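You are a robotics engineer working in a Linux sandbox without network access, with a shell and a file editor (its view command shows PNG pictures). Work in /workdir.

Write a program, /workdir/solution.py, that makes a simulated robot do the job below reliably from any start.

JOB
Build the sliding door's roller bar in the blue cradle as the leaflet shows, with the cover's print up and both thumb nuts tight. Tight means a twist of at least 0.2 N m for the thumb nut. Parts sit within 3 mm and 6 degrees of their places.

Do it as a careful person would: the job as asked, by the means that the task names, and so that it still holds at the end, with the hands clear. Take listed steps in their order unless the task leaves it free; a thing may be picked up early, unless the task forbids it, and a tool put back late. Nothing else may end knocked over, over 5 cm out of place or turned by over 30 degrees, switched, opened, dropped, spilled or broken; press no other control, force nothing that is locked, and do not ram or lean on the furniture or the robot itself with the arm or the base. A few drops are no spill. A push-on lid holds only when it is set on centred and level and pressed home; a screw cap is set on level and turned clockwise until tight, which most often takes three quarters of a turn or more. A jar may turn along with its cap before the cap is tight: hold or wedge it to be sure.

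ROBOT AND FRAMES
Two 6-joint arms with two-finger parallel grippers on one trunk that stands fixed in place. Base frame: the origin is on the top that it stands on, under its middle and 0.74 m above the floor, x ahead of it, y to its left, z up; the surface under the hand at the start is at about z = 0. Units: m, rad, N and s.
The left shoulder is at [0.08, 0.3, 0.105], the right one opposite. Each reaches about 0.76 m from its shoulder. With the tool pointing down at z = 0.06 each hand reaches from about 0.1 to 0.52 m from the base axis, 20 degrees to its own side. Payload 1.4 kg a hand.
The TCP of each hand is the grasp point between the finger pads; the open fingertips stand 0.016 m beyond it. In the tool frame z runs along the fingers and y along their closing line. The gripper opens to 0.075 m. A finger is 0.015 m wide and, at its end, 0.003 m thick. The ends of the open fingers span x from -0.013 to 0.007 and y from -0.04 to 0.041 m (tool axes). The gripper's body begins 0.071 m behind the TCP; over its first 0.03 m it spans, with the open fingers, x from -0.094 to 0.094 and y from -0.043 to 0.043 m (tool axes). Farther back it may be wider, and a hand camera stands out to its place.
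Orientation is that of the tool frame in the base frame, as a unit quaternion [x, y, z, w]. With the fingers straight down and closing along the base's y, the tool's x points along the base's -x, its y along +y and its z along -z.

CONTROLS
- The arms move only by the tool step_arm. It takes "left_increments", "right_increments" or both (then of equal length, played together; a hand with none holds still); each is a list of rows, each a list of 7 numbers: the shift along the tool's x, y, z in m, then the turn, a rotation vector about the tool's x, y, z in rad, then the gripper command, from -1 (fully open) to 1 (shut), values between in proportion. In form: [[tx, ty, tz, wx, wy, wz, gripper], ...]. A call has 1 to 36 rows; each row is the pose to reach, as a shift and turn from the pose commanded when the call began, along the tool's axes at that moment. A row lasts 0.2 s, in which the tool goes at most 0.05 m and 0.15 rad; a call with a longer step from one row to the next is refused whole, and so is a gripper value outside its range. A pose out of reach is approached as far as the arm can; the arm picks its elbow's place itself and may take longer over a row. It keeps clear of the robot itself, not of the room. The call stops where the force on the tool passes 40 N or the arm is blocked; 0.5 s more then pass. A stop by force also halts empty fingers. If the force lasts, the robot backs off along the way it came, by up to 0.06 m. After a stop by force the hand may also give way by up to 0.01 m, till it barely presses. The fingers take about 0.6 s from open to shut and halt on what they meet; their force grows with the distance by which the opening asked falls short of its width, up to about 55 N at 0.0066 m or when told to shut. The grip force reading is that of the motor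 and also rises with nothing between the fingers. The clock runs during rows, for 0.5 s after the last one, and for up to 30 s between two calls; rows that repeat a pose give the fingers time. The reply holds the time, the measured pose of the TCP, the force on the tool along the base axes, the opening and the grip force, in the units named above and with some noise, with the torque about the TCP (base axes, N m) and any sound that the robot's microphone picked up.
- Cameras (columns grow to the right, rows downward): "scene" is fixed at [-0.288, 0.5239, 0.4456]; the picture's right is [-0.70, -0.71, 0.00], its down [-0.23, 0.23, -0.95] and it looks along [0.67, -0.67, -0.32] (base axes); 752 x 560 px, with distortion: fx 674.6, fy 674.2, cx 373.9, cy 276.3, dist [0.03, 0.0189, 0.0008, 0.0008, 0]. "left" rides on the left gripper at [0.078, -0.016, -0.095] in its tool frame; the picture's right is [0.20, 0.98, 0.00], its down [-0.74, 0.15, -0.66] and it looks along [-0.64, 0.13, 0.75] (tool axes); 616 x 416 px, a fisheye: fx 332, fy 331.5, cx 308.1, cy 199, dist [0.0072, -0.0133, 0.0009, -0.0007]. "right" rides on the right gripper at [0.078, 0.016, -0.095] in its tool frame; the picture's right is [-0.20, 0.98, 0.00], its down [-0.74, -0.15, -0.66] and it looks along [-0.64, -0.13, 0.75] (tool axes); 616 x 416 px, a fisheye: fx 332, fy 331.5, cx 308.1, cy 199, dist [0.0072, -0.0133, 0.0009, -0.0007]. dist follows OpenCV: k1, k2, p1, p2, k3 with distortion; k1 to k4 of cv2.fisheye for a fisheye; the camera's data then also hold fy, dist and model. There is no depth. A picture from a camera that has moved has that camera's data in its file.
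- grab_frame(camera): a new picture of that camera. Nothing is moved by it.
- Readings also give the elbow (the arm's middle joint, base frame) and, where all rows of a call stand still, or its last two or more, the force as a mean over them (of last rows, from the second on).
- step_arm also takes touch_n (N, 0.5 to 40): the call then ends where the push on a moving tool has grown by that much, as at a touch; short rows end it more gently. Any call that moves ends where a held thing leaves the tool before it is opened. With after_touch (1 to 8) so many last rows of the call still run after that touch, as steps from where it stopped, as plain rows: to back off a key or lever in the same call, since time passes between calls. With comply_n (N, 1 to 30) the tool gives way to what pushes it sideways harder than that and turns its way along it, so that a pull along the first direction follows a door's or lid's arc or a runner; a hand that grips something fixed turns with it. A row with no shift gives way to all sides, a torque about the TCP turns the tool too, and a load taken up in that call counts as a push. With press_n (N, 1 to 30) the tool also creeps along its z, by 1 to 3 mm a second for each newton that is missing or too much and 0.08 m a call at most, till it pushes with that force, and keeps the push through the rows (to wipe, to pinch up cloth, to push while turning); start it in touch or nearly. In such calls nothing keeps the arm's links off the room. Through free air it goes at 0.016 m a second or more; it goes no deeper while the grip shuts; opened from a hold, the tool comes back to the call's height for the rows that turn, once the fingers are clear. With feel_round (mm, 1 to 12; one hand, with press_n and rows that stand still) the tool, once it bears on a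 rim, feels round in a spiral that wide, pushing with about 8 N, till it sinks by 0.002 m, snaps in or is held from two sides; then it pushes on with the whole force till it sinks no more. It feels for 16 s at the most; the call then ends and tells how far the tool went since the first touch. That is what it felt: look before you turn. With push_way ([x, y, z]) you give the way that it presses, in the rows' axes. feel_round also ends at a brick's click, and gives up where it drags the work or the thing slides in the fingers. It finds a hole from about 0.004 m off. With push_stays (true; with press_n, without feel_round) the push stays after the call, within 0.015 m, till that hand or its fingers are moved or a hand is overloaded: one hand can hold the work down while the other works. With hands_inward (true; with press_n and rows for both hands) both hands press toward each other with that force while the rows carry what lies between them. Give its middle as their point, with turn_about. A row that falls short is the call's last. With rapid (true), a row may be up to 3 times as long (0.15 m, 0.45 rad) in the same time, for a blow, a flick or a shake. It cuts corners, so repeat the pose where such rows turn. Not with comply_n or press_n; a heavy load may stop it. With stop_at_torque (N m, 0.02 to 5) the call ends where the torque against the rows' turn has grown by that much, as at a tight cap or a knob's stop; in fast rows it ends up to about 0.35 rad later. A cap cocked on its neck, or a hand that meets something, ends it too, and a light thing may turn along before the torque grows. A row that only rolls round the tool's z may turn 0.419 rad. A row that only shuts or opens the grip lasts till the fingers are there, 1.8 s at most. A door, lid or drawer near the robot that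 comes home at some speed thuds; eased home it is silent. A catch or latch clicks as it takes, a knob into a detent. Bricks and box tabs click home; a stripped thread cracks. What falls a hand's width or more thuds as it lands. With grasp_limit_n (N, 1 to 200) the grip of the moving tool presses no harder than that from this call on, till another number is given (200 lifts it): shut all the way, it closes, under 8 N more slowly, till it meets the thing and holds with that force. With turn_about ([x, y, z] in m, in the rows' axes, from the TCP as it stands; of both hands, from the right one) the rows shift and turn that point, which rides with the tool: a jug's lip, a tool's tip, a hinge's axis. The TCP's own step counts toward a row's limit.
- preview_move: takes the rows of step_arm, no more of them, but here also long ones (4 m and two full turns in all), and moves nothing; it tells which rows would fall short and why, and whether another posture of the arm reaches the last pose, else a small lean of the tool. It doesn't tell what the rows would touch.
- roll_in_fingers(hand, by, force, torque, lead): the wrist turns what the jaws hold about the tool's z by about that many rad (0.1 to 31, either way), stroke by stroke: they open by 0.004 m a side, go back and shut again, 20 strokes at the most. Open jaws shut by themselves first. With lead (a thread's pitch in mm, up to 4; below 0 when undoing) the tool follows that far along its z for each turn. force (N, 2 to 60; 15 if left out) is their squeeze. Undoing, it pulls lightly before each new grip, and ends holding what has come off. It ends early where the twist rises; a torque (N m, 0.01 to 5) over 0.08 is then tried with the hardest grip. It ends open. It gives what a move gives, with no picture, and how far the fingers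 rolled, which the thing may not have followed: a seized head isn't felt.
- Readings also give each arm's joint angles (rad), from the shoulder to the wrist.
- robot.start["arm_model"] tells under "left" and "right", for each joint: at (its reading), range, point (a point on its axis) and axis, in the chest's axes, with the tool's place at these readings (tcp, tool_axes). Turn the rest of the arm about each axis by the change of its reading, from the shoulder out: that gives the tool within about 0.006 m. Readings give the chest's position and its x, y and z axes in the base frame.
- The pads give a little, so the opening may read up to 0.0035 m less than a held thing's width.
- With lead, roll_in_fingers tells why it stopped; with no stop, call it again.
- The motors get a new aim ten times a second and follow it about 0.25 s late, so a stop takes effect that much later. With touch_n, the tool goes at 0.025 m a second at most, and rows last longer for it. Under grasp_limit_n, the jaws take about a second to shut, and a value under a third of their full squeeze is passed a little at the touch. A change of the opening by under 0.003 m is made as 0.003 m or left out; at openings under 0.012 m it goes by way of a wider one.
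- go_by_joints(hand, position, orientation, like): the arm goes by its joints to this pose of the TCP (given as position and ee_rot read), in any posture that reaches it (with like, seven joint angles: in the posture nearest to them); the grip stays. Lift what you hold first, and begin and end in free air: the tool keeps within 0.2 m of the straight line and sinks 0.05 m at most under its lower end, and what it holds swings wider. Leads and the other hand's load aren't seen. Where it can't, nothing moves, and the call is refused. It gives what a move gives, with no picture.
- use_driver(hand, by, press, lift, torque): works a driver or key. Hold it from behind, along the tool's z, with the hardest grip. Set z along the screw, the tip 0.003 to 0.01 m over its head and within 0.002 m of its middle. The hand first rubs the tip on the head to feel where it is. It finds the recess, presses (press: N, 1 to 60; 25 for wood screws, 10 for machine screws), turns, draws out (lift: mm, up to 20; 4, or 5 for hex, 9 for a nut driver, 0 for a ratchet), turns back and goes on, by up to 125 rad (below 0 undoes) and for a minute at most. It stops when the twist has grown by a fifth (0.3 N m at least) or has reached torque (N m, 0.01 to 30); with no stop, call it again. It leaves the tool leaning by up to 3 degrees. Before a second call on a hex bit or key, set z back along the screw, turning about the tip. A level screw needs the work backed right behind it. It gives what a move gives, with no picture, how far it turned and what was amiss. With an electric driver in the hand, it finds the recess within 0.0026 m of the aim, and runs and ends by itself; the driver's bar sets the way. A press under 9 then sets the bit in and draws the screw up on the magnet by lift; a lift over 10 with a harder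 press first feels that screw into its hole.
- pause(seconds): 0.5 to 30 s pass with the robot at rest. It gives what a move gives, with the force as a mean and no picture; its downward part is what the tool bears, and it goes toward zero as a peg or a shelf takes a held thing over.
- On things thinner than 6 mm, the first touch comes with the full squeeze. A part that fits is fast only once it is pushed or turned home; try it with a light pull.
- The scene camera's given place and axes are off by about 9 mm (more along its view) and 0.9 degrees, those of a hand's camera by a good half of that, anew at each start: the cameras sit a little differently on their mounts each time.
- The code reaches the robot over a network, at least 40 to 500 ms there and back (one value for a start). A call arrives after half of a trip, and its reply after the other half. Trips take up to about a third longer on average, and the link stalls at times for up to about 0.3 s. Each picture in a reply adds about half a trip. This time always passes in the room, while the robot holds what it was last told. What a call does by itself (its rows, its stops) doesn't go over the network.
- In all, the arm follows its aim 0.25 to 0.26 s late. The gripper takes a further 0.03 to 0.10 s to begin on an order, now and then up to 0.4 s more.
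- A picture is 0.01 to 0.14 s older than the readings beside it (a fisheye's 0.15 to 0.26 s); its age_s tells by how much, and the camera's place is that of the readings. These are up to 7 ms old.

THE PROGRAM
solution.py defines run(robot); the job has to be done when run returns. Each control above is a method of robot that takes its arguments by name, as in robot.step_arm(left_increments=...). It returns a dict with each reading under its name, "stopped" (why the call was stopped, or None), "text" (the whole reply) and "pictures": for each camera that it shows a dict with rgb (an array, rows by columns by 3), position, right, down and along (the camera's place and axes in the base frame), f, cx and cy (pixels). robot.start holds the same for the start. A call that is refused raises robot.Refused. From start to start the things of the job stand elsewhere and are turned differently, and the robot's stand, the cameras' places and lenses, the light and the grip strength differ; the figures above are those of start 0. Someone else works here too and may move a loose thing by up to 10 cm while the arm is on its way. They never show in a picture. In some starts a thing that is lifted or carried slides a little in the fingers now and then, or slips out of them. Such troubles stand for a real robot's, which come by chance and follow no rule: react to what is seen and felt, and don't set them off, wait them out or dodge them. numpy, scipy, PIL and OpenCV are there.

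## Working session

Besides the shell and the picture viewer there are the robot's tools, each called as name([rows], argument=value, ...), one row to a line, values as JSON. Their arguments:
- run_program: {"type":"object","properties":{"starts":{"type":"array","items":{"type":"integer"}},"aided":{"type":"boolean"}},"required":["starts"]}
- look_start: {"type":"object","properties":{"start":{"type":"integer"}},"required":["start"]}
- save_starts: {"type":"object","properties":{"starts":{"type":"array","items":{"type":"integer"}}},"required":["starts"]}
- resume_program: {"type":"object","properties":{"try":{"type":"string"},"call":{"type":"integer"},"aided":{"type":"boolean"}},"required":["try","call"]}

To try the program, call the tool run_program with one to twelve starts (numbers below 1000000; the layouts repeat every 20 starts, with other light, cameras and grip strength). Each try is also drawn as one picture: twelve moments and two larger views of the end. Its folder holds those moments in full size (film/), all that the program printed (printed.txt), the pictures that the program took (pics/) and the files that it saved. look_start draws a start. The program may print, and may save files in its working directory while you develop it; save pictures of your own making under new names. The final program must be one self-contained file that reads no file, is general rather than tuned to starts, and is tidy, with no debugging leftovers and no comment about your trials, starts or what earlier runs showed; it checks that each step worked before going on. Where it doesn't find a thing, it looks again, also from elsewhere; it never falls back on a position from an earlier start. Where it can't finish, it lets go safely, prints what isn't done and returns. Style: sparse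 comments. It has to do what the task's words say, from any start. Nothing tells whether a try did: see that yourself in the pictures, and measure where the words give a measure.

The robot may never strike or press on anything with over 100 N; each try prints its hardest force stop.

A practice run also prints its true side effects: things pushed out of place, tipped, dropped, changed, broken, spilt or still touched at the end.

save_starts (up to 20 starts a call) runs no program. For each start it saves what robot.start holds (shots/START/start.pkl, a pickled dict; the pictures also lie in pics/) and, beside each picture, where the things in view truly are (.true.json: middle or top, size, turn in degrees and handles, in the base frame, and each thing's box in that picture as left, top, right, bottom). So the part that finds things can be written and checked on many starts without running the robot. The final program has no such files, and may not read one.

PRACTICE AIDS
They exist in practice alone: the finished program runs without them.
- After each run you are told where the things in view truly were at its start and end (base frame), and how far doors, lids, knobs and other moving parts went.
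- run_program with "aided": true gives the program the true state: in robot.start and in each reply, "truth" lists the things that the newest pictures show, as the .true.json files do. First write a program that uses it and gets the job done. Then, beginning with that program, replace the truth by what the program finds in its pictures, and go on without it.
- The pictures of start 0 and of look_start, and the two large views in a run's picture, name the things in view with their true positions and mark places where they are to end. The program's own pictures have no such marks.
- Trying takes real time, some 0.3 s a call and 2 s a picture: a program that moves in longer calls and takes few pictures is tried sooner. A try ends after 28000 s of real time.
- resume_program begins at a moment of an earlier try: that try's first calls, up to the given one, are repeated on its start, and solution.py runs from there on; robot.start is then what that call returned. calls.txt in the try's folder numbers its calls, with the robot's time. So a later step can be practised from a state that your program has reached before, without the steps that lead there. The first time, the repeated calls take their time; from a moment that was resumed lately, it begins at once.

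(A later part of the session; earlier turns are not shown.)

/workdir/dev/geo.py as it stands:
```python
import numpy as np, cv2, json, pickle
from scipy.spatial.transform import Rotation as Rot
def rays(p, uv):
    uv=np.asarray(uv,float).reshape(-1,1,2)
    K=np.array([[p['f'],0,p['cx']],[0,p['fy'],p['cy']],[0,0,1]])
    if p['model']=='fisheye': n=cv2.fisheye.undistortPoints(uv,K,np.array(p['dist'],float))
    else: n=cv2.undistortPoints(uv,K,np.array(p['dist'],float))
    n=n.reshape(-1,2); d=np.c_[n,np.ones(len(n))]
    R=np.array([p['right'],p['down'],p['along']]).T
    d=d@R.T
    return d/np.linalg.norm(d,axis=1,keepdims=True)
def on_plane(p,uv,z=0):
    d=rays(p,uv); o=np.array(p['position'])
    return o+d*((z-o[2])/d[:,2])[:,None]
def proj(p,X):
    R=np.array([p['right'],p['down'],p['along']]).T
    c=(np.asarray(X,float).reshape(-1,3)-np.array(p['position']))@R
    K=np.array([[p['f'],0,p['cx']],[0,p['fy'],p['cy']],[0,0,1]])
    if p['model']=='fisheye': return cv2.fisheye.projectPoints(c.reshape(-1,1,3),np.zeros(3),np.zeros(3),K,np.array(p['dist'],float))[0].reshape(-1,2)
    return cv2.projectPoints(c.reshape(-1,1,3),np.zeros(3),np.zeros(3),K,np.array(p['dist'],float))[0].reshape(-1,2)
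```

run_program(starts=[18], aided=true)

```text
start 18: the program ran to its end; ended at 34 s after 45 calls; force stops 0; side effects: none; picture: runs/003_start18/film.png
truly, at the start (base frame, m): axle plate middle [0.198, 0.084, 0.018], turned 91.0 degrees; flanged bush middle [0.389, 0.121, 0.008], turned 108.0 degrees; grooved wheel middle [0.227, -0.543, 0.006], turned -171.0 degrees; flanged bush middle [0.295, 0.089, 0.008], turned -161.0 degrees; flanged bush middle [0.272, -0.093, 0.008], turned 49.0 degrees; grooved wheel middle [0.25, -0.183, 0.006], turned -93.0 degrees; flanged bush middle [0.279, 0.233, 0.008], turned 24.0 degrees; grooved wheel middle [0.186, -0.116, 0.006], turned 82.0 degrees; spacer sleeve middle [0.434, 0.257, 0.008], turned -165.0 degrees; end buffer middle [0.129, 0.174, 0.008], turned 148.0 degrees; spacer sleeve middle [0.337, 0.129, 0.008], turned 140.0 degrees; end buffer middle [0.282, 0.139, 0.008], turned -82.0 degrees; track guide middle [0.477, -0.126, 0.008], turned 174.0 degrees; cover plate middle [0.484, -0.38, 0.016], turned -93.0 degrees; thumb nut middle [0.4, -0.237, 0.007], turned 82.0 degrees; thumb nut middle [0.302, -0.56, 0.007], turned 15.0 degrees
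truly, at the end (base frame, m): axle plate middle [0.198, 0.084, 0.018], turned 91.0 degrees; flanged bush middle [0.389, 0.121, 0.008], turned 108.0 degrees; grooved wheel middle [0.227, -0.543, 0.006], turned -171.0 degrees; flanged bush middle [0.295, 0.089, 0.008], turned -161.0 degrees; grooved wheel middle [0.161, -0.344, 0.006], turned 159.0 degrees; flanged bush middle [0.272, -0.093, 0.008], turned 49.0 degrees; grooved wheel middle [0.25, -0.183, 0.006], turned -93.0 degrees; flanged bush middle [0.279, 0.233, 0.008], turned 24.0 degrees; grooved wheel middle [0.186, -0.116, 0.006], turned 82.0 degrees; spacer sleeve middle [0.434, 0.257, 0.008], turned -165.0 degrees; end buffer middle [0.129, 0.174, 0.008], turned 148.0 degrees; spacer sleeve middle [0.337, 0.129, 0.008], turned 140.0 degrees; end buffer middle [0.282, 0.139, 0.008], turned -82.0 degrees; track guide middle [0.477, -0.126, 0.008], turned 174.0 degrees; cover plate middle [0.484, -0.38, 0.016], turned -93.0 degrees; thumb nut middle [0.4, -0.237, 0.007], turned 82.0 degrees
8 cmd [0.55 0.   0.29] err mm [-15.5 -16.3 -69.3] deg [ 2.8 -3.   0.2] F [-3.9, -2.3, -0.7] w 0.0751 None
0.6324431896209717
right t 8.2 cmd [ 0.55 -0.11  0.29] err mm [-20.8 -27.8 -98.5] deg [-0.9  2.2 -2. ] F [5.2, 0.8, 2.7] w 0.0751 None
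0.6474249362945557
right t 9.5 cmd [ 0.55 -0.22  0.29] err mm [ -20.1  -26.9 -100.3] deg [-0.4  2.  -2.2] F [5.4, -0.3, 3.2] w 0.0751 None
0.6815967559814453
right t 11.1 cmd [ 0.48 -0.22  0.15] err mm [ -32.5  -27.  -103.6] deg [-0.5  5.   0.3] F [3.7, 0.1, -0.5] w 0.0751 None
0.8744359016418457
right t 12.4 cmd [ 0.48 -0.11  0.15] err mm [-24.7 -23.  -90.2] deg [0.8 0.1 2.3] F [-3.3, -0.1, -0.8] w 0.0751 None
0.6636056900024414
right t 13.8 cmd [ 0.48 -0.01  0.15] err mm [-19.5 -22.3 -86.1] deg [ 1.7 -0.8  2. ] F [-3.8, -3.0, -1.6] w 0.0751 None
0.6565473079681396
dict_keys(['stopped', 'text', 'taken', 'truth', 'pictures'])
taken
right t 16.1 cmd [ 0.3 -0.1  0.2] err mm [-12.6 -20.7 -95.3] deg [-0.1 -1.3  0.8] F [2.0, 1.3, -0.7] w 0.0751 None
right t 17.7 cmd [ 0.36 -0.22  0.1 ] err mm [-29.5 -11.4 -75.3] deg [ 2.2  1.  -1.9] F [-1.0, 1.9, 6.8] w 0.0751 None
right t 18.9 cmd [ 0.36 -0.14  0.1 ] err mm [-28.8 -77.  -68.6] deg [-9.9  1.   4. ] F [-1.1, -14.0, 12.5] w 0.0736 None
right t 20.2 cmd [ 0.36 -0.04  0.1 ] err mm [-30.8 -94.2 -65.1] deg [-14.1   2.3   3.7] F [-2.6, -12.2, 11.6] w 0.074 None
right t 21.4 cmd [ 0.36 -0.04  0.06] err mm [-32.3 -88.9 -26.8] deg [-13.4   2.3   2.3] F [2.1, -9.9, 29.3] w 0.0736 None
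right t 22.8 cmd [ 0.36 -0.14  0.06] err mm [-31.6  -2.5 -39. ] deg [ 3.2  1.1 -0.8] F [-2.1, 6.9, 32.2] w 0.0744 None
right t 24.1 cmd [ 0.36 -0.24  0.06] err mm [-25.   84.7 -25.9] deg [25.3  2.4 -5.7] F [-4.8, 21.1, 31.9] w 0.0722 None
right t 25.7 cmd [ 0.36 -0.3   0.2 ] err mm [  -9.7  -16.2 -102.3] deg [ 2.8 -2.4 -1.3] F [0.5, -0.3, -0.6] w 0.0751 None
left t 27.3 cmd [0.25 0.19 0.1 ] err mm [ 0.5  0.3 -0.4] deg [-0.1  1.5 -1.3] F [2.0, -0.6, 1.3] w 0.0751 None
left t 28.6 cmd [0.25 0.08 0.1 ] err mm [-1.6  2.5 -2.2] deg [-0.6 -0.1 -1.6] F [-2.5, 1.7, -1.0] w 0.0751 None
left t 30.0 cmd [0.25 0.   0.1 ] err mm [-0.6  1.9  0.5] deg [-1.1 -0.5 -0.9] F [-2.5, 2.8, -1.2] w 0.0751 None
left t 31.4 cmd [0.23 0.   0.06] err mm [0.5 1.  2.5] deg [ 0.   0.5 -0.2] F [1.6, -1.5, 1.0] w 0.0751 None
left t 32.7 cmd [0.23 0.08 0.06] err mm [-2.5 -3.4 -1.3] deg [0.9 1.2 1.1] F [2.4, -2.3, 1.3] w 0.0751 None
left t 34.1 cmd [0.23 0.19 0.06] err mm [ 0.4 -5.8 -0.8] deg [0.1 0.3 2.1] F [2.5, -1.0, 1.2] w 0.0751 None
```

```bash
cd /workdir/runs/003_start18; ls . pics film; head -c 3500 printed.txt; head -20 calls.txt
```

```text
.:
calls.txt
film
film.png
pics
printed.txt
solution.py

film:
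00_0s.png
01_6s.png
02_6s.png
03_11s.png
04_16s.png
05_16s.png
06_21s.png
07_21s.png
08_27s.png
09_33s.png
10_33s.png
11_34s.png

pics:
000_left.json
000_left.png
000_right.json
000_right.png
000_scene.json
000_scene.png
003_right.json
003_right.png
005_right.json
005_right.png
008_right.json
008_right.png
010_right.json
010_right.png
012_right.json
012_right.png
014_right.json
014_right.png
017_right.json
017_right.png
019_right.json
019_right.png
021_right.json
021_right.png
025_right.json
025_right.png
027_right.json
027_right.png
029_right.json
029_right.png
032_right.json
032_right.png
034_right.json
034_right.png
036_right.json
036_right.png
040_left.json
040_left.png
042_left.json
042_left.png
044_left.json
044_left.png
046_left.json
046_left.png
049_left.json
049_left.png
051_left.json
051_left.png
['Refused', '__class__', '__copy__', '__deepcopy__', '__delattr__', '__dict__', '__dir__', '__doc__', '__eq__', '__firstlineno__', '__format__', '__ge__', '__getattr__', '__getattribute__', '__getstate__', '__gt__', '__hash__', '__init__', '__init_subclass__', '__le__', '__lt__', '__module__', '__ne__', '__new__', '__reduce__', '__reduce_ex__', '__repr__', '__setattr__', '__sizeof__', '__static_attributes__', '__str__', '__subclasshook__', '__weakref__', '_answer', '_n', 'start']
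dict_keys(['stopped', 'text', 'time', 'left_position', 'left_ee_rot', 'left_wrist_force', 'left_ft_torque', 'left_grip_width', 'left_gripper_force', 'left_joint angles', 'left_elbow', 'right_position', 'right_ee_rot', 'right_wrist_force', 'right_ft_torque', 'right_grip_width', 'right_gripper_force', 'right_joint angles', 'right_elbow', 'chest position', 'chest axes', 'truth', 'pictures', 'arm_model'])
right t 1.0 cmd [ 0.36 -0.25  0.2 ] err mm [ 21.8 -22.9 -49.6] deg [0.7 1.  0.5] F [-0.5, -0.6, -2.7] w 0.0751 None
0.654904842376709 dict_keys(['stopped', 'text', 'time', 'left_position', 'left_ee_rot', 'left_wrist_force', 'left_ft_torque', 'left_grip_width', 'left_gripper_force', 'left_joint angles', 'left_elbow', 'right_position', 'right_ee_rot', 'right_wrist_force', 'right_ft_torque', 'right_grip_width', 'right_gripper_force', 'right_joint angles', 'right_elbow', 'right hand out of reach, approached as far as the arm can', "right joints allow a turn about the tool's z of", 'chest position', 'chest axes', 'truth', 'pictures']) dict_keys([])
time: 1.0
left_position: [0.397, 0.2934, 0.1173]
left_ee_rot: [-0.002, 1.0, -0.006, -0.004]
left_wrist_force: [0.8, 0.3, 0.4]
left_ft_torque: [0.0, -0.02, 0.01]
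left_grip_width: 0.0751
left_gripper_force: 0.1
left_joint angles: [0.012, 0.433, 0.0, 1.328, 1.388, 1.559, 0.016]
left_elbow: [0.191, 0.298, 0.3451]
right_position: [0.3818, -0.2729, 0.1504]
right_ee_rot: [-0.004, 1.0, 0.006, -0.009]
right_wrist_force: [-0.5, -0.6, -2.7]
right_ft_torque: [0.03, -0.06, 0.03]
right_grip_width: 0.0751
right_gripper_force: 0.1
right_joint angles: [0.07, 0.398, 0.0, 1.248, 1.513, 1.557, 0.059]
right_elbow: [0.182, -0.292, 0.3479]
right hand out of reach, approached as far as the arm can: row 2 (row 2: joint 4 at its end (1 is at the shoulder); short by 0.018 m and 0.0 rad)
right joints allow a turn about the tool's z of: [2.094, -2.269]
chest position: [-0.0001, 0.0, 0.1049]
chest axes: [[1.0, 0.0, 0.0], [0.0, 1.0, 0.0], [0.0, 0.0, 1.0]]
right t 3.0 cmd [ 0.5  -0.22  0.22] err mm [ 12.5 -28.4 -49.4] deg [-0.4  3.7 -1.4] F [5.6, 0.6, 2.7] w 0.0751 None
0.9118602275848389
right t 4.4 cmd [ 0.5  -0.11  0.22] err mm [ 16.  -21.9 -34.2] deg [ 1.  -0.7  2.3] F [-4.9, -1.8, -3.7] w 0.0751 None
0.6424148082733154
right t 5.7 cmd [0.5  0.   0.22] err mm [ 19.8 -16.5 -29.5] deg [ 2.  -1.4  2.2] F [-4.5, -2.8, -3.0] w 0.0751 None
0.8985674381256104
right t 6.8 cmd [0.55 0.   0.29] err mm [-15.5 -16.3 -69.3] deg [ 2.8 -3.   0.2] F [-3.9, -2.3, -0.7] w 0.0751 None
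0.6324431896209717
right t 8.2 cmd [ 0.55 -0.11  0.29] err mm [-20.8 -27.8 -98.5] deg [-0.9  2.2 -2. ] F [5.2, 0.8, 2.7] w 0.0751 None
0.6474249362945557
right t 9.5 cmd [ 0.55 -0.22  0.29] err mm [ -20.1  -26.9 -100.3] deg [-0.4  2.  -2.2] F [5.4, -0.3, 3.2] w 0.0751 None
0.6815967559814453
right t 11.1 cmd [ 0.48 -0.22  0.15] err mm [ -32.5  -27.  -103.6] deg [-0.5  5.   0.3] F [3.7, 0.1, -0.5] w 0.0751 None
0.8744359016418457
right t 12.4 cmd [ 0.48 -0.11  0.15] err mm [-24.7 -23.  -90.21 1.0 s step_arm
2 3.0 s step_arm
3 3.1 s grab_frame
4 4.4 s step_arm
5 4.5 s grab_frame
6 5.7 s step_arm
7 5.8 s grab_frame
8 6.8 s step_arm
9 6.9 s grab_frame
10 8.2 s step_arm
11 8.3 s grab_frame
12 9.5 s step_arm
13 9.6 s grab_frame
14 11.1 s step_arm
15 11.2 s grab_frame
16 12.4 s step_arm
17 12.5 s grab_frame
18 13.8 s step_arm
19 13.9 s grab_frame
20 16.1 s step_arm
```

View /workdir/runs/003_start18/film.png

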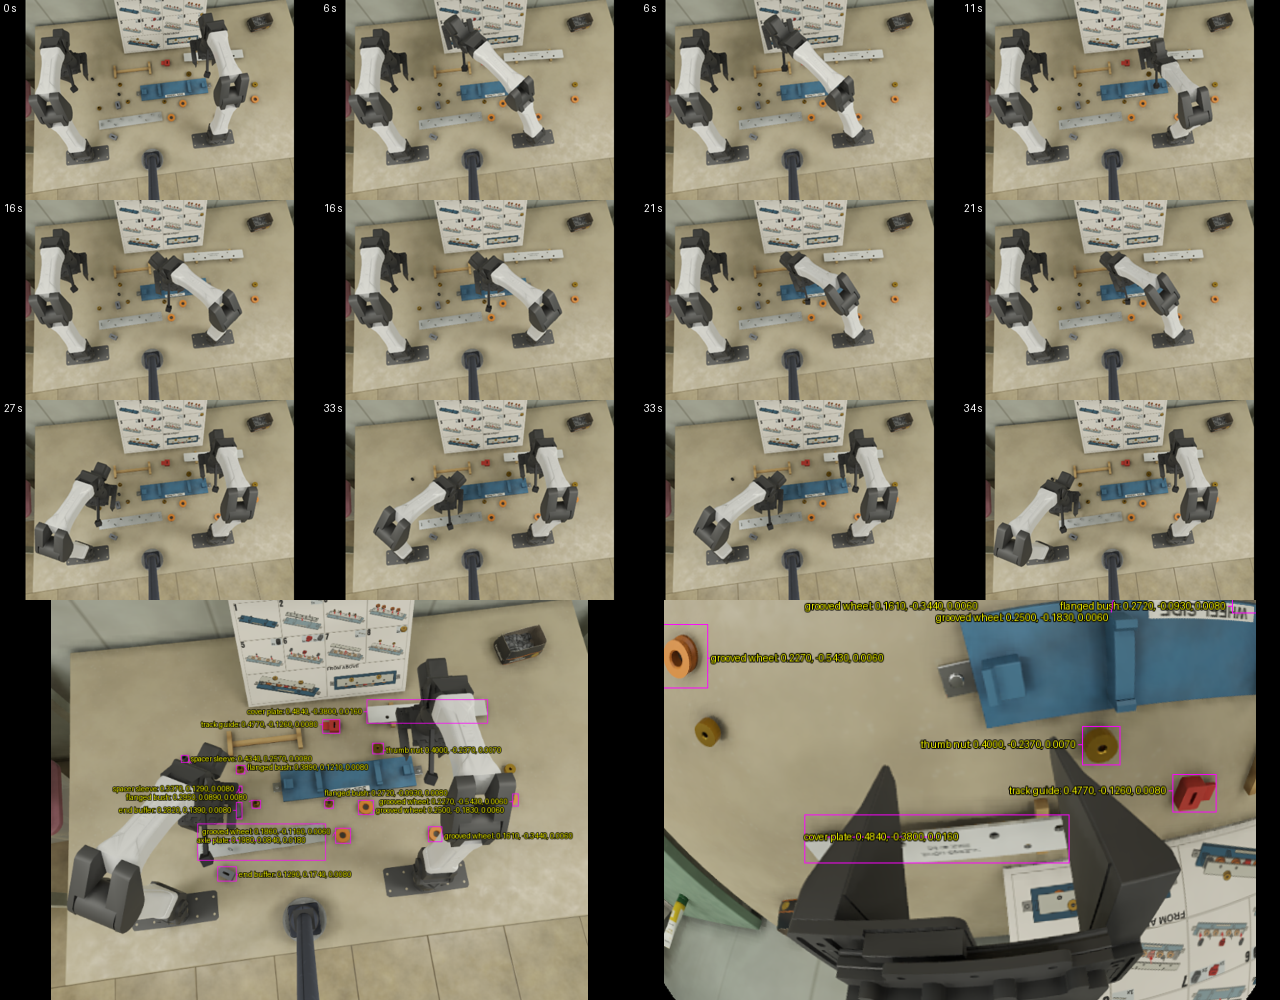

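```bash
cd /workdir/runs/003_start18; cat > /workdir/dev/mont.py <<'E'
import sys
from PIL import Image
def mont(files,out,cols=2,rot=False,scale=1,crop=None):
    ims=[Image.open(f).convert('RGB') for f in files]
    if crop: ims=[i.crop(crop) for i in ims]
    if rot: ims=[i.rotate(180) for i in ims]
    if scale!=1: ims=[i.resize((int(i.width*scale),int(i.height*scale)),Image.LANCZOS) for i in ims]
    w=max(i.width for i in ims);h=max(i.height for i in ims)
    im=Image.new('RGB',(w*cols,h*((len(ims)+cols-1)//cols)))
    for k,i in enumerate(ims): im.paste(i,((k%cols)*w,(k//cols)*h))
    im.save(out)
if __name__=='__main__':
    import argparse
    a=argparse.ArgumentParser(); a.add_argument('f',nargs='+'); a.add_argument('-o',default='/tmp/m.png'); a.add_argument('-c',type=int,default=2); a.add_argument('-r',action='store_true'); a.add_argument('-s',type=float,default=1); a.add_argument('-k',type=int,nargs=4)
    a=a.parse_args(); mont(a.f,a.o,a.c,a.r,a.s,a.k)
E
python3 /workdir/dev/mont.py -r -c 3 pics/00[358]_right.png pics/01[02479]_right.png pics/021_right.png
```

```text
(no output)
```

View /tmp/m.png

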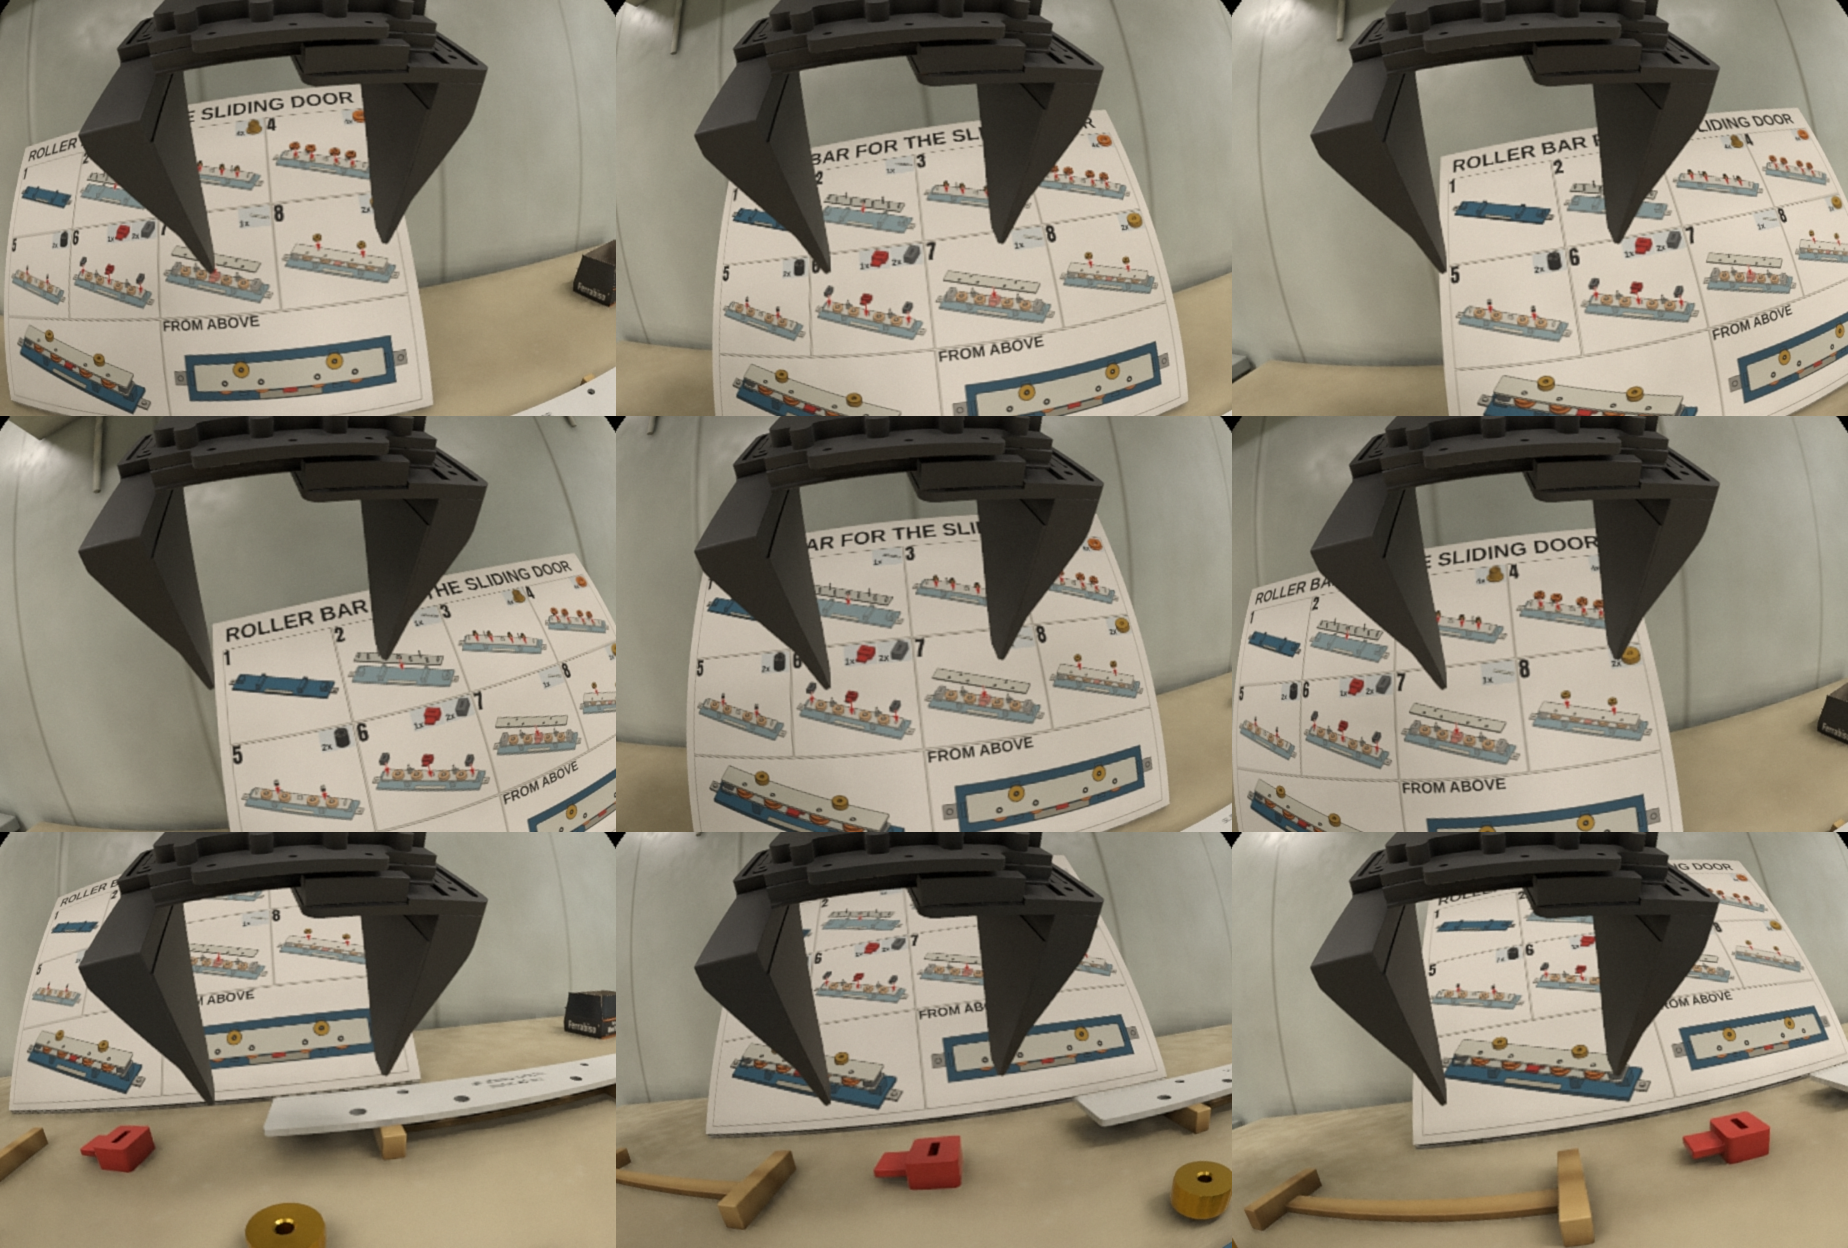

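```bash
cd /workdir/runs/003_start18; python3 - <<'E'
from PIL import Image
a=Image.open('pics/012_right.png').rotate(180).crop((60,200,560,416)).resize((1500,648),Image.BICUBIC)
b=Image.open('pics/003_right.png').rotate(180).crop((0,290,500,416)).resize((1500,378),Image.BICUBIC)
im=Image.new('RGB',(1500,1026)); im.paste(a,(0,0)); im.paste(b,(0,648)); im.save('/tmp/z.png')
E
python3 /workdir/dev/mont.py -r -c 3 pics/025_right.png pics/027_right.png pics/036_right.png pics/04[02469]_left.png pics/051_left.png
```

```text
(no output)
```

View /tmp/z.png

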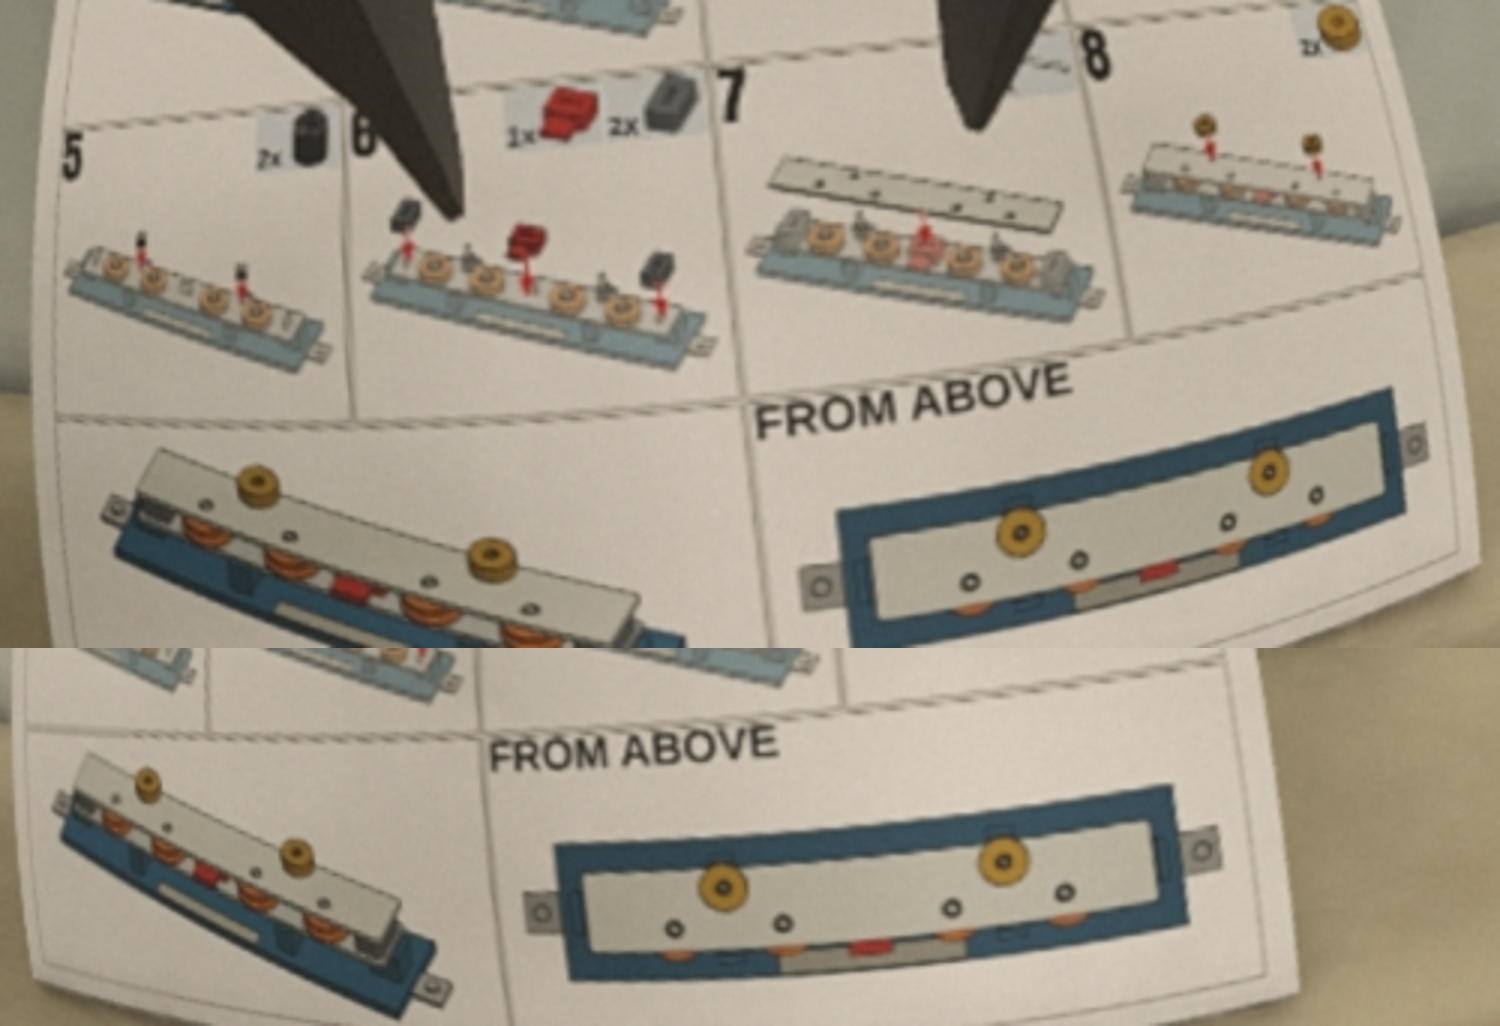

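View /tmp/m.png

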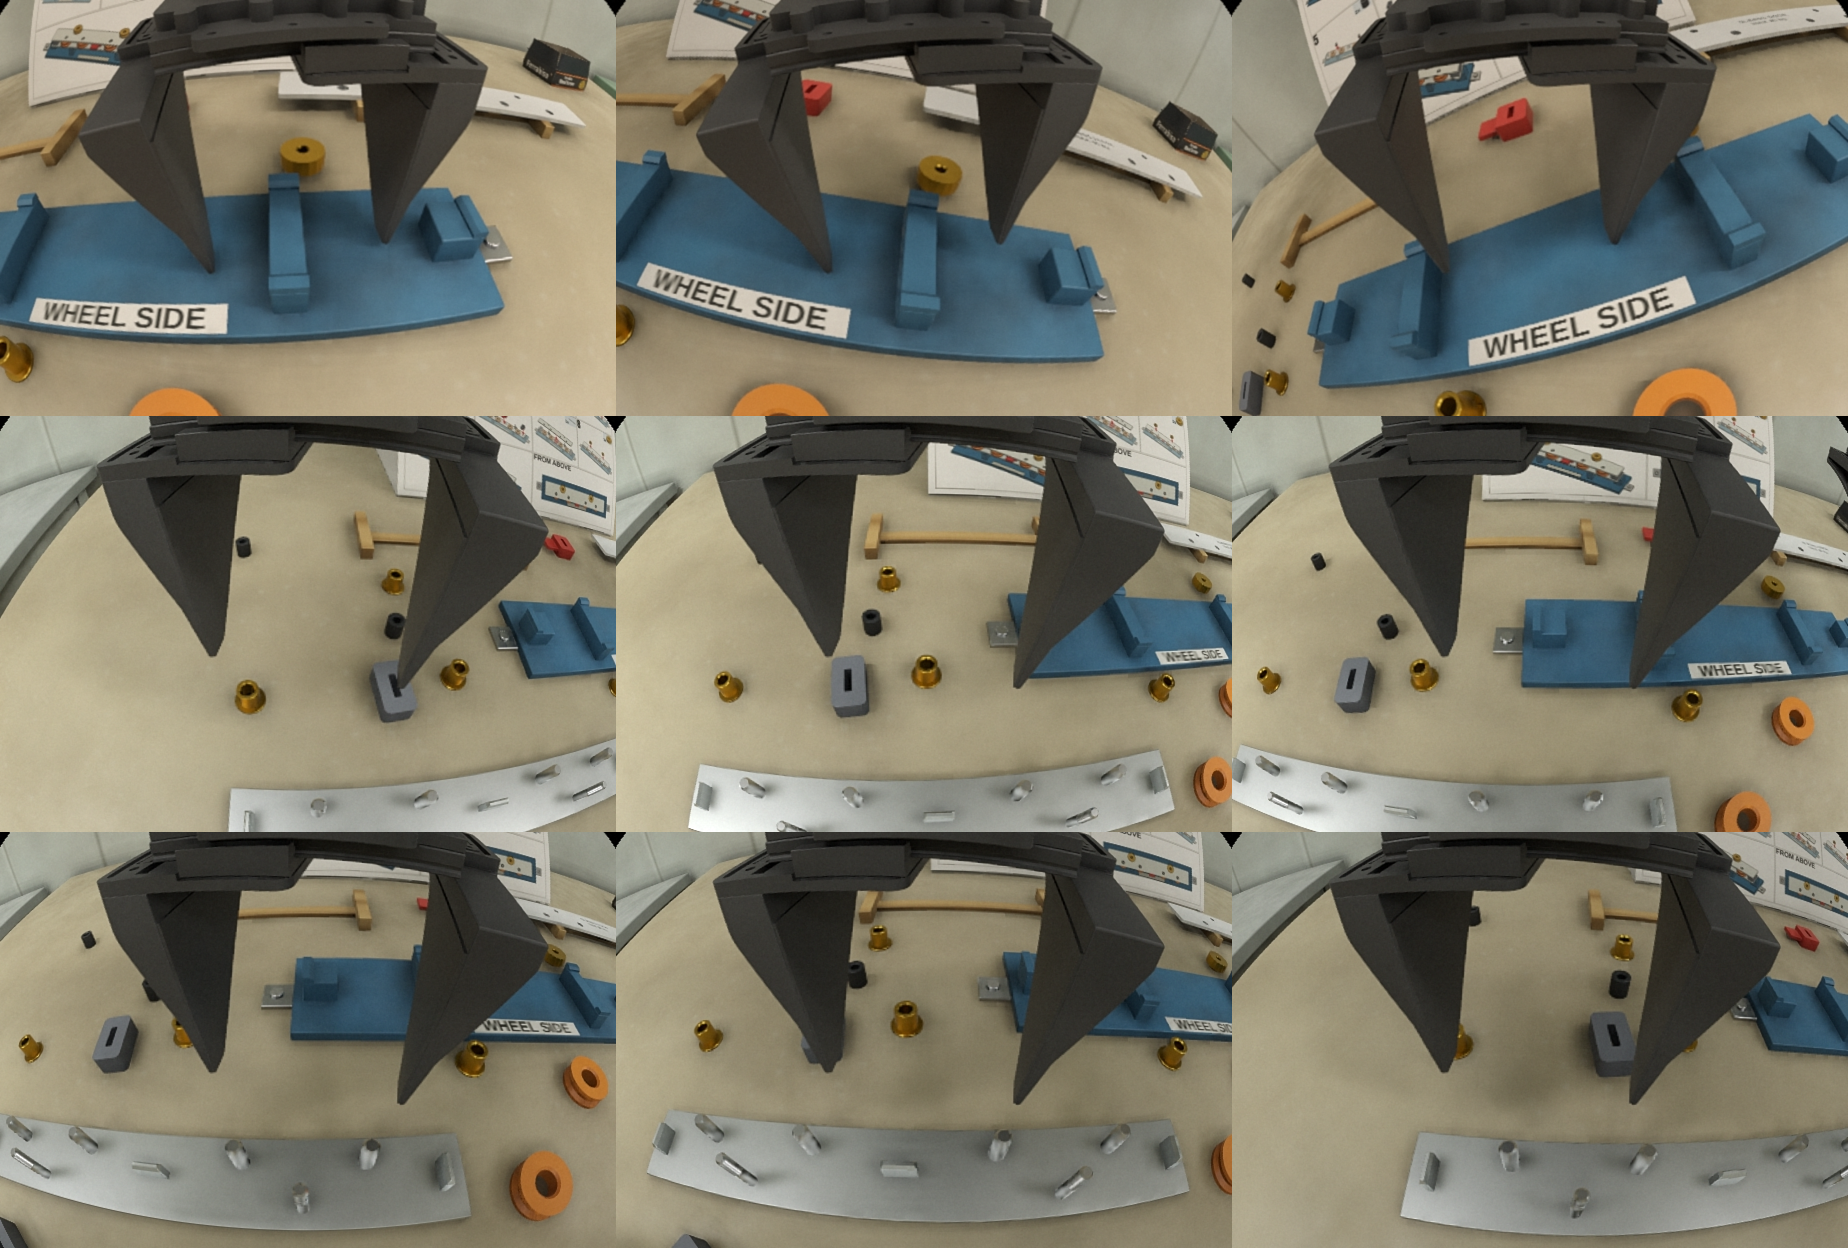

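```bash
cd /workdir/dev; python3 - <<'E'
from geo import *
import json
ab={'axle plate':'AX','cover plate':'CV','end buffer':'bf','flanged bush':'bu','grooved wheel':'wh','spacer sleeve':'sp','thumb nut':'nu','track guide':'gd','plate rest':'rest'}
for s in range(20):
    d=pickle.load(open(f'../shots/{s}/start.pkl','rb'))
    B={k:np.array(d['arm_model'][k]['point'][0][:2]) for k in ['left','right']}
    p=d['pictures']['scene']; im=p['rgb'].astype(int)
    m=((im[...,2]-im[...,0]>35)&(im[...,1]-im[...,0]>20)).astype(np.uint8)
    m=cv2.morphologyEx(m,cv2.MORPH_OPEN,np.ones((3,3)))
    v,u=np.nonzero(m); X=on_plane(p,np.c_[u,v],0.012)
    ok=(X[:,0]>0.05)&(X[:,0]<0.75)&(abs(X[:,1])<0.6)
    X=X[ok][:,:2]
    g=np.zeros((400,600),np.uint8); g[(X[:,0]*500).astype(int),((X[:,1]+.6)*500).astype(int)]=1
    g=cv2.morphologyEx(g,cv2.MORPH_CLOSE,np.ones((5,5)))
    best=(0,)
    for a in range(0,180,3):
        k=np.zeros((181,181),np.float32); cv2.fillConvexPoly(k,cv2.boxPoints(((90,90),(165,42),a)).astype(int),1)
        r=cv2.filter2D(g.astype(np.float32),-1,k); i=np.unravel_index(r.argmax(),r.shape)
        if r[i]>best[0]: best=(r[i],a,i[0]/500,i[1]/500-.6)
    th={}
    for c in ['scene','left','right']:
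        for t in json.load(open(f'../shots/{s}/pics/000_{c}.true.json'))['things']:
            th[(t['name'],tuple(t['centre']))]=t
    C=np.array(best[2:]); 
    far=[(ab[t['name']],round(min(np.linalg.norm(np.array(t['centre'][:2])-B[k]) for k in B),2)) for t in th.values()]
    print(s,B['left'],B['right'],'cradle',np.round(C,2),'ang',90-best[1],'dL %.2f dR %.2f'%tuple(np.linalg.norm(C-B[k]) for k in B),[f for f in far if f[1]>0.48 or f[1]<0.17])
E
```

```text
0 [0.06 0.3 ] [ 0.06 -0.3 ] cradle [ 0.34 -0.19] ang 90 dL 0.56 dR 0.30 []
1 [0.06 0.3 ] [ 0.06 -0.3 ] cradle [0.37 0.14] ang 45 dL 0.35 dR 0.54 [('AX', np.float64(0.6)), ('wh', np.float64(0.12)), ('bu', np.float64(0.73)), ('bu', np.float64(0.57)), ('sp', np.float64(0.55)), ('bf', np.float64(0.59))]
2 [0.06 0.3 ] [ 0.06 -0.3 ] cradle [0.35 0.11] ang 90 dL 0.35 dR 0.50 [('bu', np.float64(0.54)), ('bu', np.float64(0.16)), ('wh', np.float64(0.11)), ('sp', np.float64(0.14))]
3 [0.06 0.3 ] [ 0.06 -0.3 ] cradle [ 0.32 -0.14] ang 90 dL 0.51 dR 0.31 [('wh', np.float64(0.16)), ('sp', np.float64(0.14)), ('sp', np.float64(0.14)), ('bf', np.float64(0.49))]
4 [0.06 0.3 ] [ 0.06 -0.3 ] cradle [ 0.41 -0.15] ang -45 dL 0.57 dR 0.38 [('bu', np.float64(0.15)), ('wh', np.float64(0.53)), ('sp', np.float64(0.16)), ('gd', np.float64(0.63)), ('CV', np.float64(0.59)), ('nu', np.float64(0.64))]
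5 [0.06 0.3 ] [ 0.06 -0.3 ] cradle [ 0.33 -0.04] ang 90 dL 0.43 dR 0.37 [('bu', np.float64(0.14)), ('sp', np.float64(0.11))]
6 [0.06 0.3 ] [ 0.06 -0.3 ] cradle [ 0.33 -0.25] ang 90 dL 0.61 dR 0.27 [('bu', np.float64(0.49)), ('bu', np.float64(0.63)), ('wh', np.float64(0.13)), ('wh', np.float64(0.12))]
7 [0.06 0.3 ] [ 0.06 -0.3 ] cradle [ 0.43 -0.17] ang -45 dL 0.60 dR 0.39 [('wh', np.float64(0.5)), ('wh', np.float64(0.62)), ('bf', np.float64(0.14)), ('CV', np.float64(0.6)), ('nu', np.float64(0.53))]
8 [0.06 0.3 ] [ 0.06 -0.3 ] cradle [ 0.32 -0.31] ang 87 dL 0.66 dR 0.26 [('wh', np.float64(0.16)), ('wh', np.float64(0.49))]
9 [0.06 0.3 ] [ 0.06 -0.3 ] cradle [0.34 0.24] ang 45 dL 0.28 dR 0.61 [('bu', np.float64(0.63)), ('bu', np.float64(0.15)), ('bu', np.float64(0.61)), ('bf', np.float64(0.62)), ('sp', np.float64(0.53)), ('nu', np.float64(0.11)), ('nu', np.float64(0.15))]
10 [0.06 0.3 ] [ 0.06 -0.3 ] cradle [0.32 0.16] ang 90 dL 0.30 dR 0.53 [('bu', np.float64(0.09)), ('wh', np.float64(0.16)), ('bu', np.float64(0.16)), ('wh', np.float64(0.13))]
11 [0.06 0.3 ] [ 0.06 -0.3 ] cradle [ 0.32 -0.15] ang 90 dL 0.52 dR 0.30 [('wh', np.float64(0.12)), ('wh', np.float64(0.15)), ('bf', np.float64(0.53))]
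12 [0.06 0.3 ] [ 0.06 -0.3 ] cradle [0.37 0.13] ang -84 dL 0.36 dR 0.53 [('bu', np.float64(0.07)), ('sp', np.float64(0.15))]
13 [0.06 0.3 ] [ 0.06 -0.3 ] cradle [ 0.32 -0.1 ] ang 90 dL 0.47 dR 0.33 [('wh', np.float64(0.1)), ('gd', np.float64(0.49))]
14 [0.06 0.3 ] [ 0.06 -0.3 ] cradle [ 0.27 -0.08] ang 90 dL 0.44 dR 0.31 [('sp', np.float64(0.5)), ('gd', np.float64(0.51))]
15 [0.06 0.3 ] [ 0.06 -0.3 ] cradle [0.24 0.26] ang 90 dL 0.18 dR 0.59 [('bu', np.float64(0.1)), ('wh', np.float64(0.5)), ('bf', np.float64(0.11))]
16 [0.06 0.3 ] [ 0.06 -0.3 ] cradle [ 0.29 -0.13] ang 90 dL 0.49 dR 0.28 [('wh', np.float64(0.16)), ('wh', np.float64(0.14)), ('bf', np.float64(0.56))]
17 [0.06 0.3 ] [ 0.06 -0.3 ] cradle [0.43 0.18] ang 45 dL 0.39 dR 0.61 [('AX', np.float64(0.65)), ('bu', np.float64(0.57)), ('sp', np.float64(0.5)), ('bf', np.float64(0.5))]
18 [0.06 0.3 ] [ 0.06 -0.3 ] cradle [ 0.32 -0.14] ang 90 dL 0.51 dR 0.30 [('bf', np.float64(0.14))]
19 [0.06 0.3 ] [ 0.06 -0.3 ] cradle [ 0.41 -0.17] ang -45 dL 0.59 dR 0.37 [('wh', np.float64(0.54)), ('wh', np.float64(0.67)), ('CV', np.float64(0.59))]
```

```bash
cd /workdir
cat > dev/exlib.py <<'E'
import numpy as np, cv2, time, pickle
from scipy.spatial.transform import Rotation as Rot
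DOWN=np.array([[-1.,0,0],[0,1,0],[0,0,-1]])
def rot(v): return cv2.Rodrigues(np.asarray(v,float))[0]
def rvec(R): return Rot.from_matrix(R).as_rotvec()
def Rz(a): return rot([0,0,a])
def Ry(a): return rot([0,a,0])
def Rx(a): return rot([a,0,0])
J=[0,1,3,4,5,6]
class Kin:
    def __init__(s,start,side):
        m=start['arm_model'][side]; c=np.array(start['chest position'])
        s.at=np.array(m['at'])[J]; s.lim=np.array(m['range'])[J]; s.pt=np.array(m['point'])[J]+c
        s.ax=np.array(m['axis'])[J]; s.ax/=np.linalg.norm(s.ax,axis=1,keepdims=True)
        s.tcp=np.array(m['tcp'])+c; s.R0=Rot.from_matrix(np.array(m['tool_axes']).T).as_matrix()
    def fk(s,q,jac=False):
        R=np.eye(3); t=np.zeros(3); A=[];P=[]
        for i in range(6):
            A.append(R@s.ax[i]); P.append(R@s.pt[i]+t)
            r=rot(s.ax[i]*(q[i]-s.at[i])); t=t+R@(s.pt[i]-r@s.pt[i]); R=R@r
        p=R@s.tcp+t
        if jac:
            A=np.array(A);P=np.array(P)
            return p,R@s.R0,np.vstack([np.cross(A,p-P).T,A.T])
        return p,R@s.R0
    def ik(s,p,R,q):
        q=np.array(q,float)
        for it in range(60):
            p0,R0,Jm=s.fk(q,True); e=np.r_[p-p0,rvec(R@R0.T)]
            if np.abs(e).max()<1e-6: break
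            d=np.linalg.solve(Jm.T@Jm+1e-5*np.eye(6),Jm.T@e); q+=d*min(1,0.3/np.abs(d).max())
        ok=np.abs(e).max()<1e-4 and (q>s.lim[:,0]+0.03).all() and (q<s.lim[:,1]-0.03).all() and q[2]>0.45
        return q if ok else None
class Arm:
    def __init__(s,robot,side):
        s.r=robot; s.side=side; s.g=-1; s.k=Kin(robot.start,side); s.take(robot.start); s.qc=s.q.copy(); s.log=[]
    def take(s,d):
        s.d=d; s.p=np.array(d[s.side+'_position']); s.R=Rot.from_quat(d[s.side+'_ee_rot']).as_matrix(); s.q=np.array(d[s.side+'_joint angles'])[J]
    def play(s,qs,g=None,**kw):
        if g is not None: s.g=g
        p0,R0=s.k.fk(s.qc); rows=[]
        for q in qs:
            p,R=s.k.fk(q); rows.append(list(R0.T@(p-p0))+list(rvec(R0.T@R))+[s.g])
        d=s.r.step_arm(**{s.side+'_increments':rows},**kw); s.take(d); s.qc=np.array(qs[-1])
        extra=[l for l in d['text'].split('\n') if 'reach' in l or 'short' in l]
        if extra or d['stopped']: print('!!',extra,d['stopped'])
        s.log.append(dict(qc=s.qc.copy(),**{k:v for k,v in d.items() if k not in('pictures','truth')}))
        return d
    def goq(s,q,hold=0,**kw):
        for n in range(1,36):
            qs=[s.qc+(q-s.qc)*k/n for k in range(n+1)]; T=[s.k.fk(x) for x in qs]
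            if all(np.linalg.norm(a[0]-b[0])<0.04 and np.linalg.norm(rvec(a[1].T@b[1]))<0.14 for a,b in zip(T,T[1:])): break
        return s.play(qs[1:]+[q]*hold,**kw)
    def go(s,p,R,**kw):
        q=s.k.ik(np.array(p,float),R,s.qc)
        if q is None: return None
        return s.goq(q,**kw)
    def pic(s):
        d=s.r.grab_frame(camera=s.side); p=d['pictures'][s.side]
        s.log[-1]['pic']=p; s.log[-1]['truth']=d.get('truth'); return p
E
cat dev/exlib.py > solution.py; cat >> solution.py <<'E'
def run(robot):
    R=Arm(robot,'right')
    R.go([0.34,-0.16,0.08],Rz(0.2)@DOWN)
    q0=R.qc.copy(); st=np.array([.002,.002,.002,.005,.005,.005])
    for k in list(range(0,11))+list(range(9,-11,-1))+list(range(-9,6)):
        R.play([q0+st*k]*2); R.pic()
        print(k,np.round((R.q-q0)*1e3).astype(int),np.round((R.q-R.qc)*1e3).astype(int),R.d['right_wrist_force'],R.d['right_ft_torque'])
    print(R.d['text'])
    pickle.dump(R.log,open('log.pkl','wb'))
E
```

```text
(no output)
```

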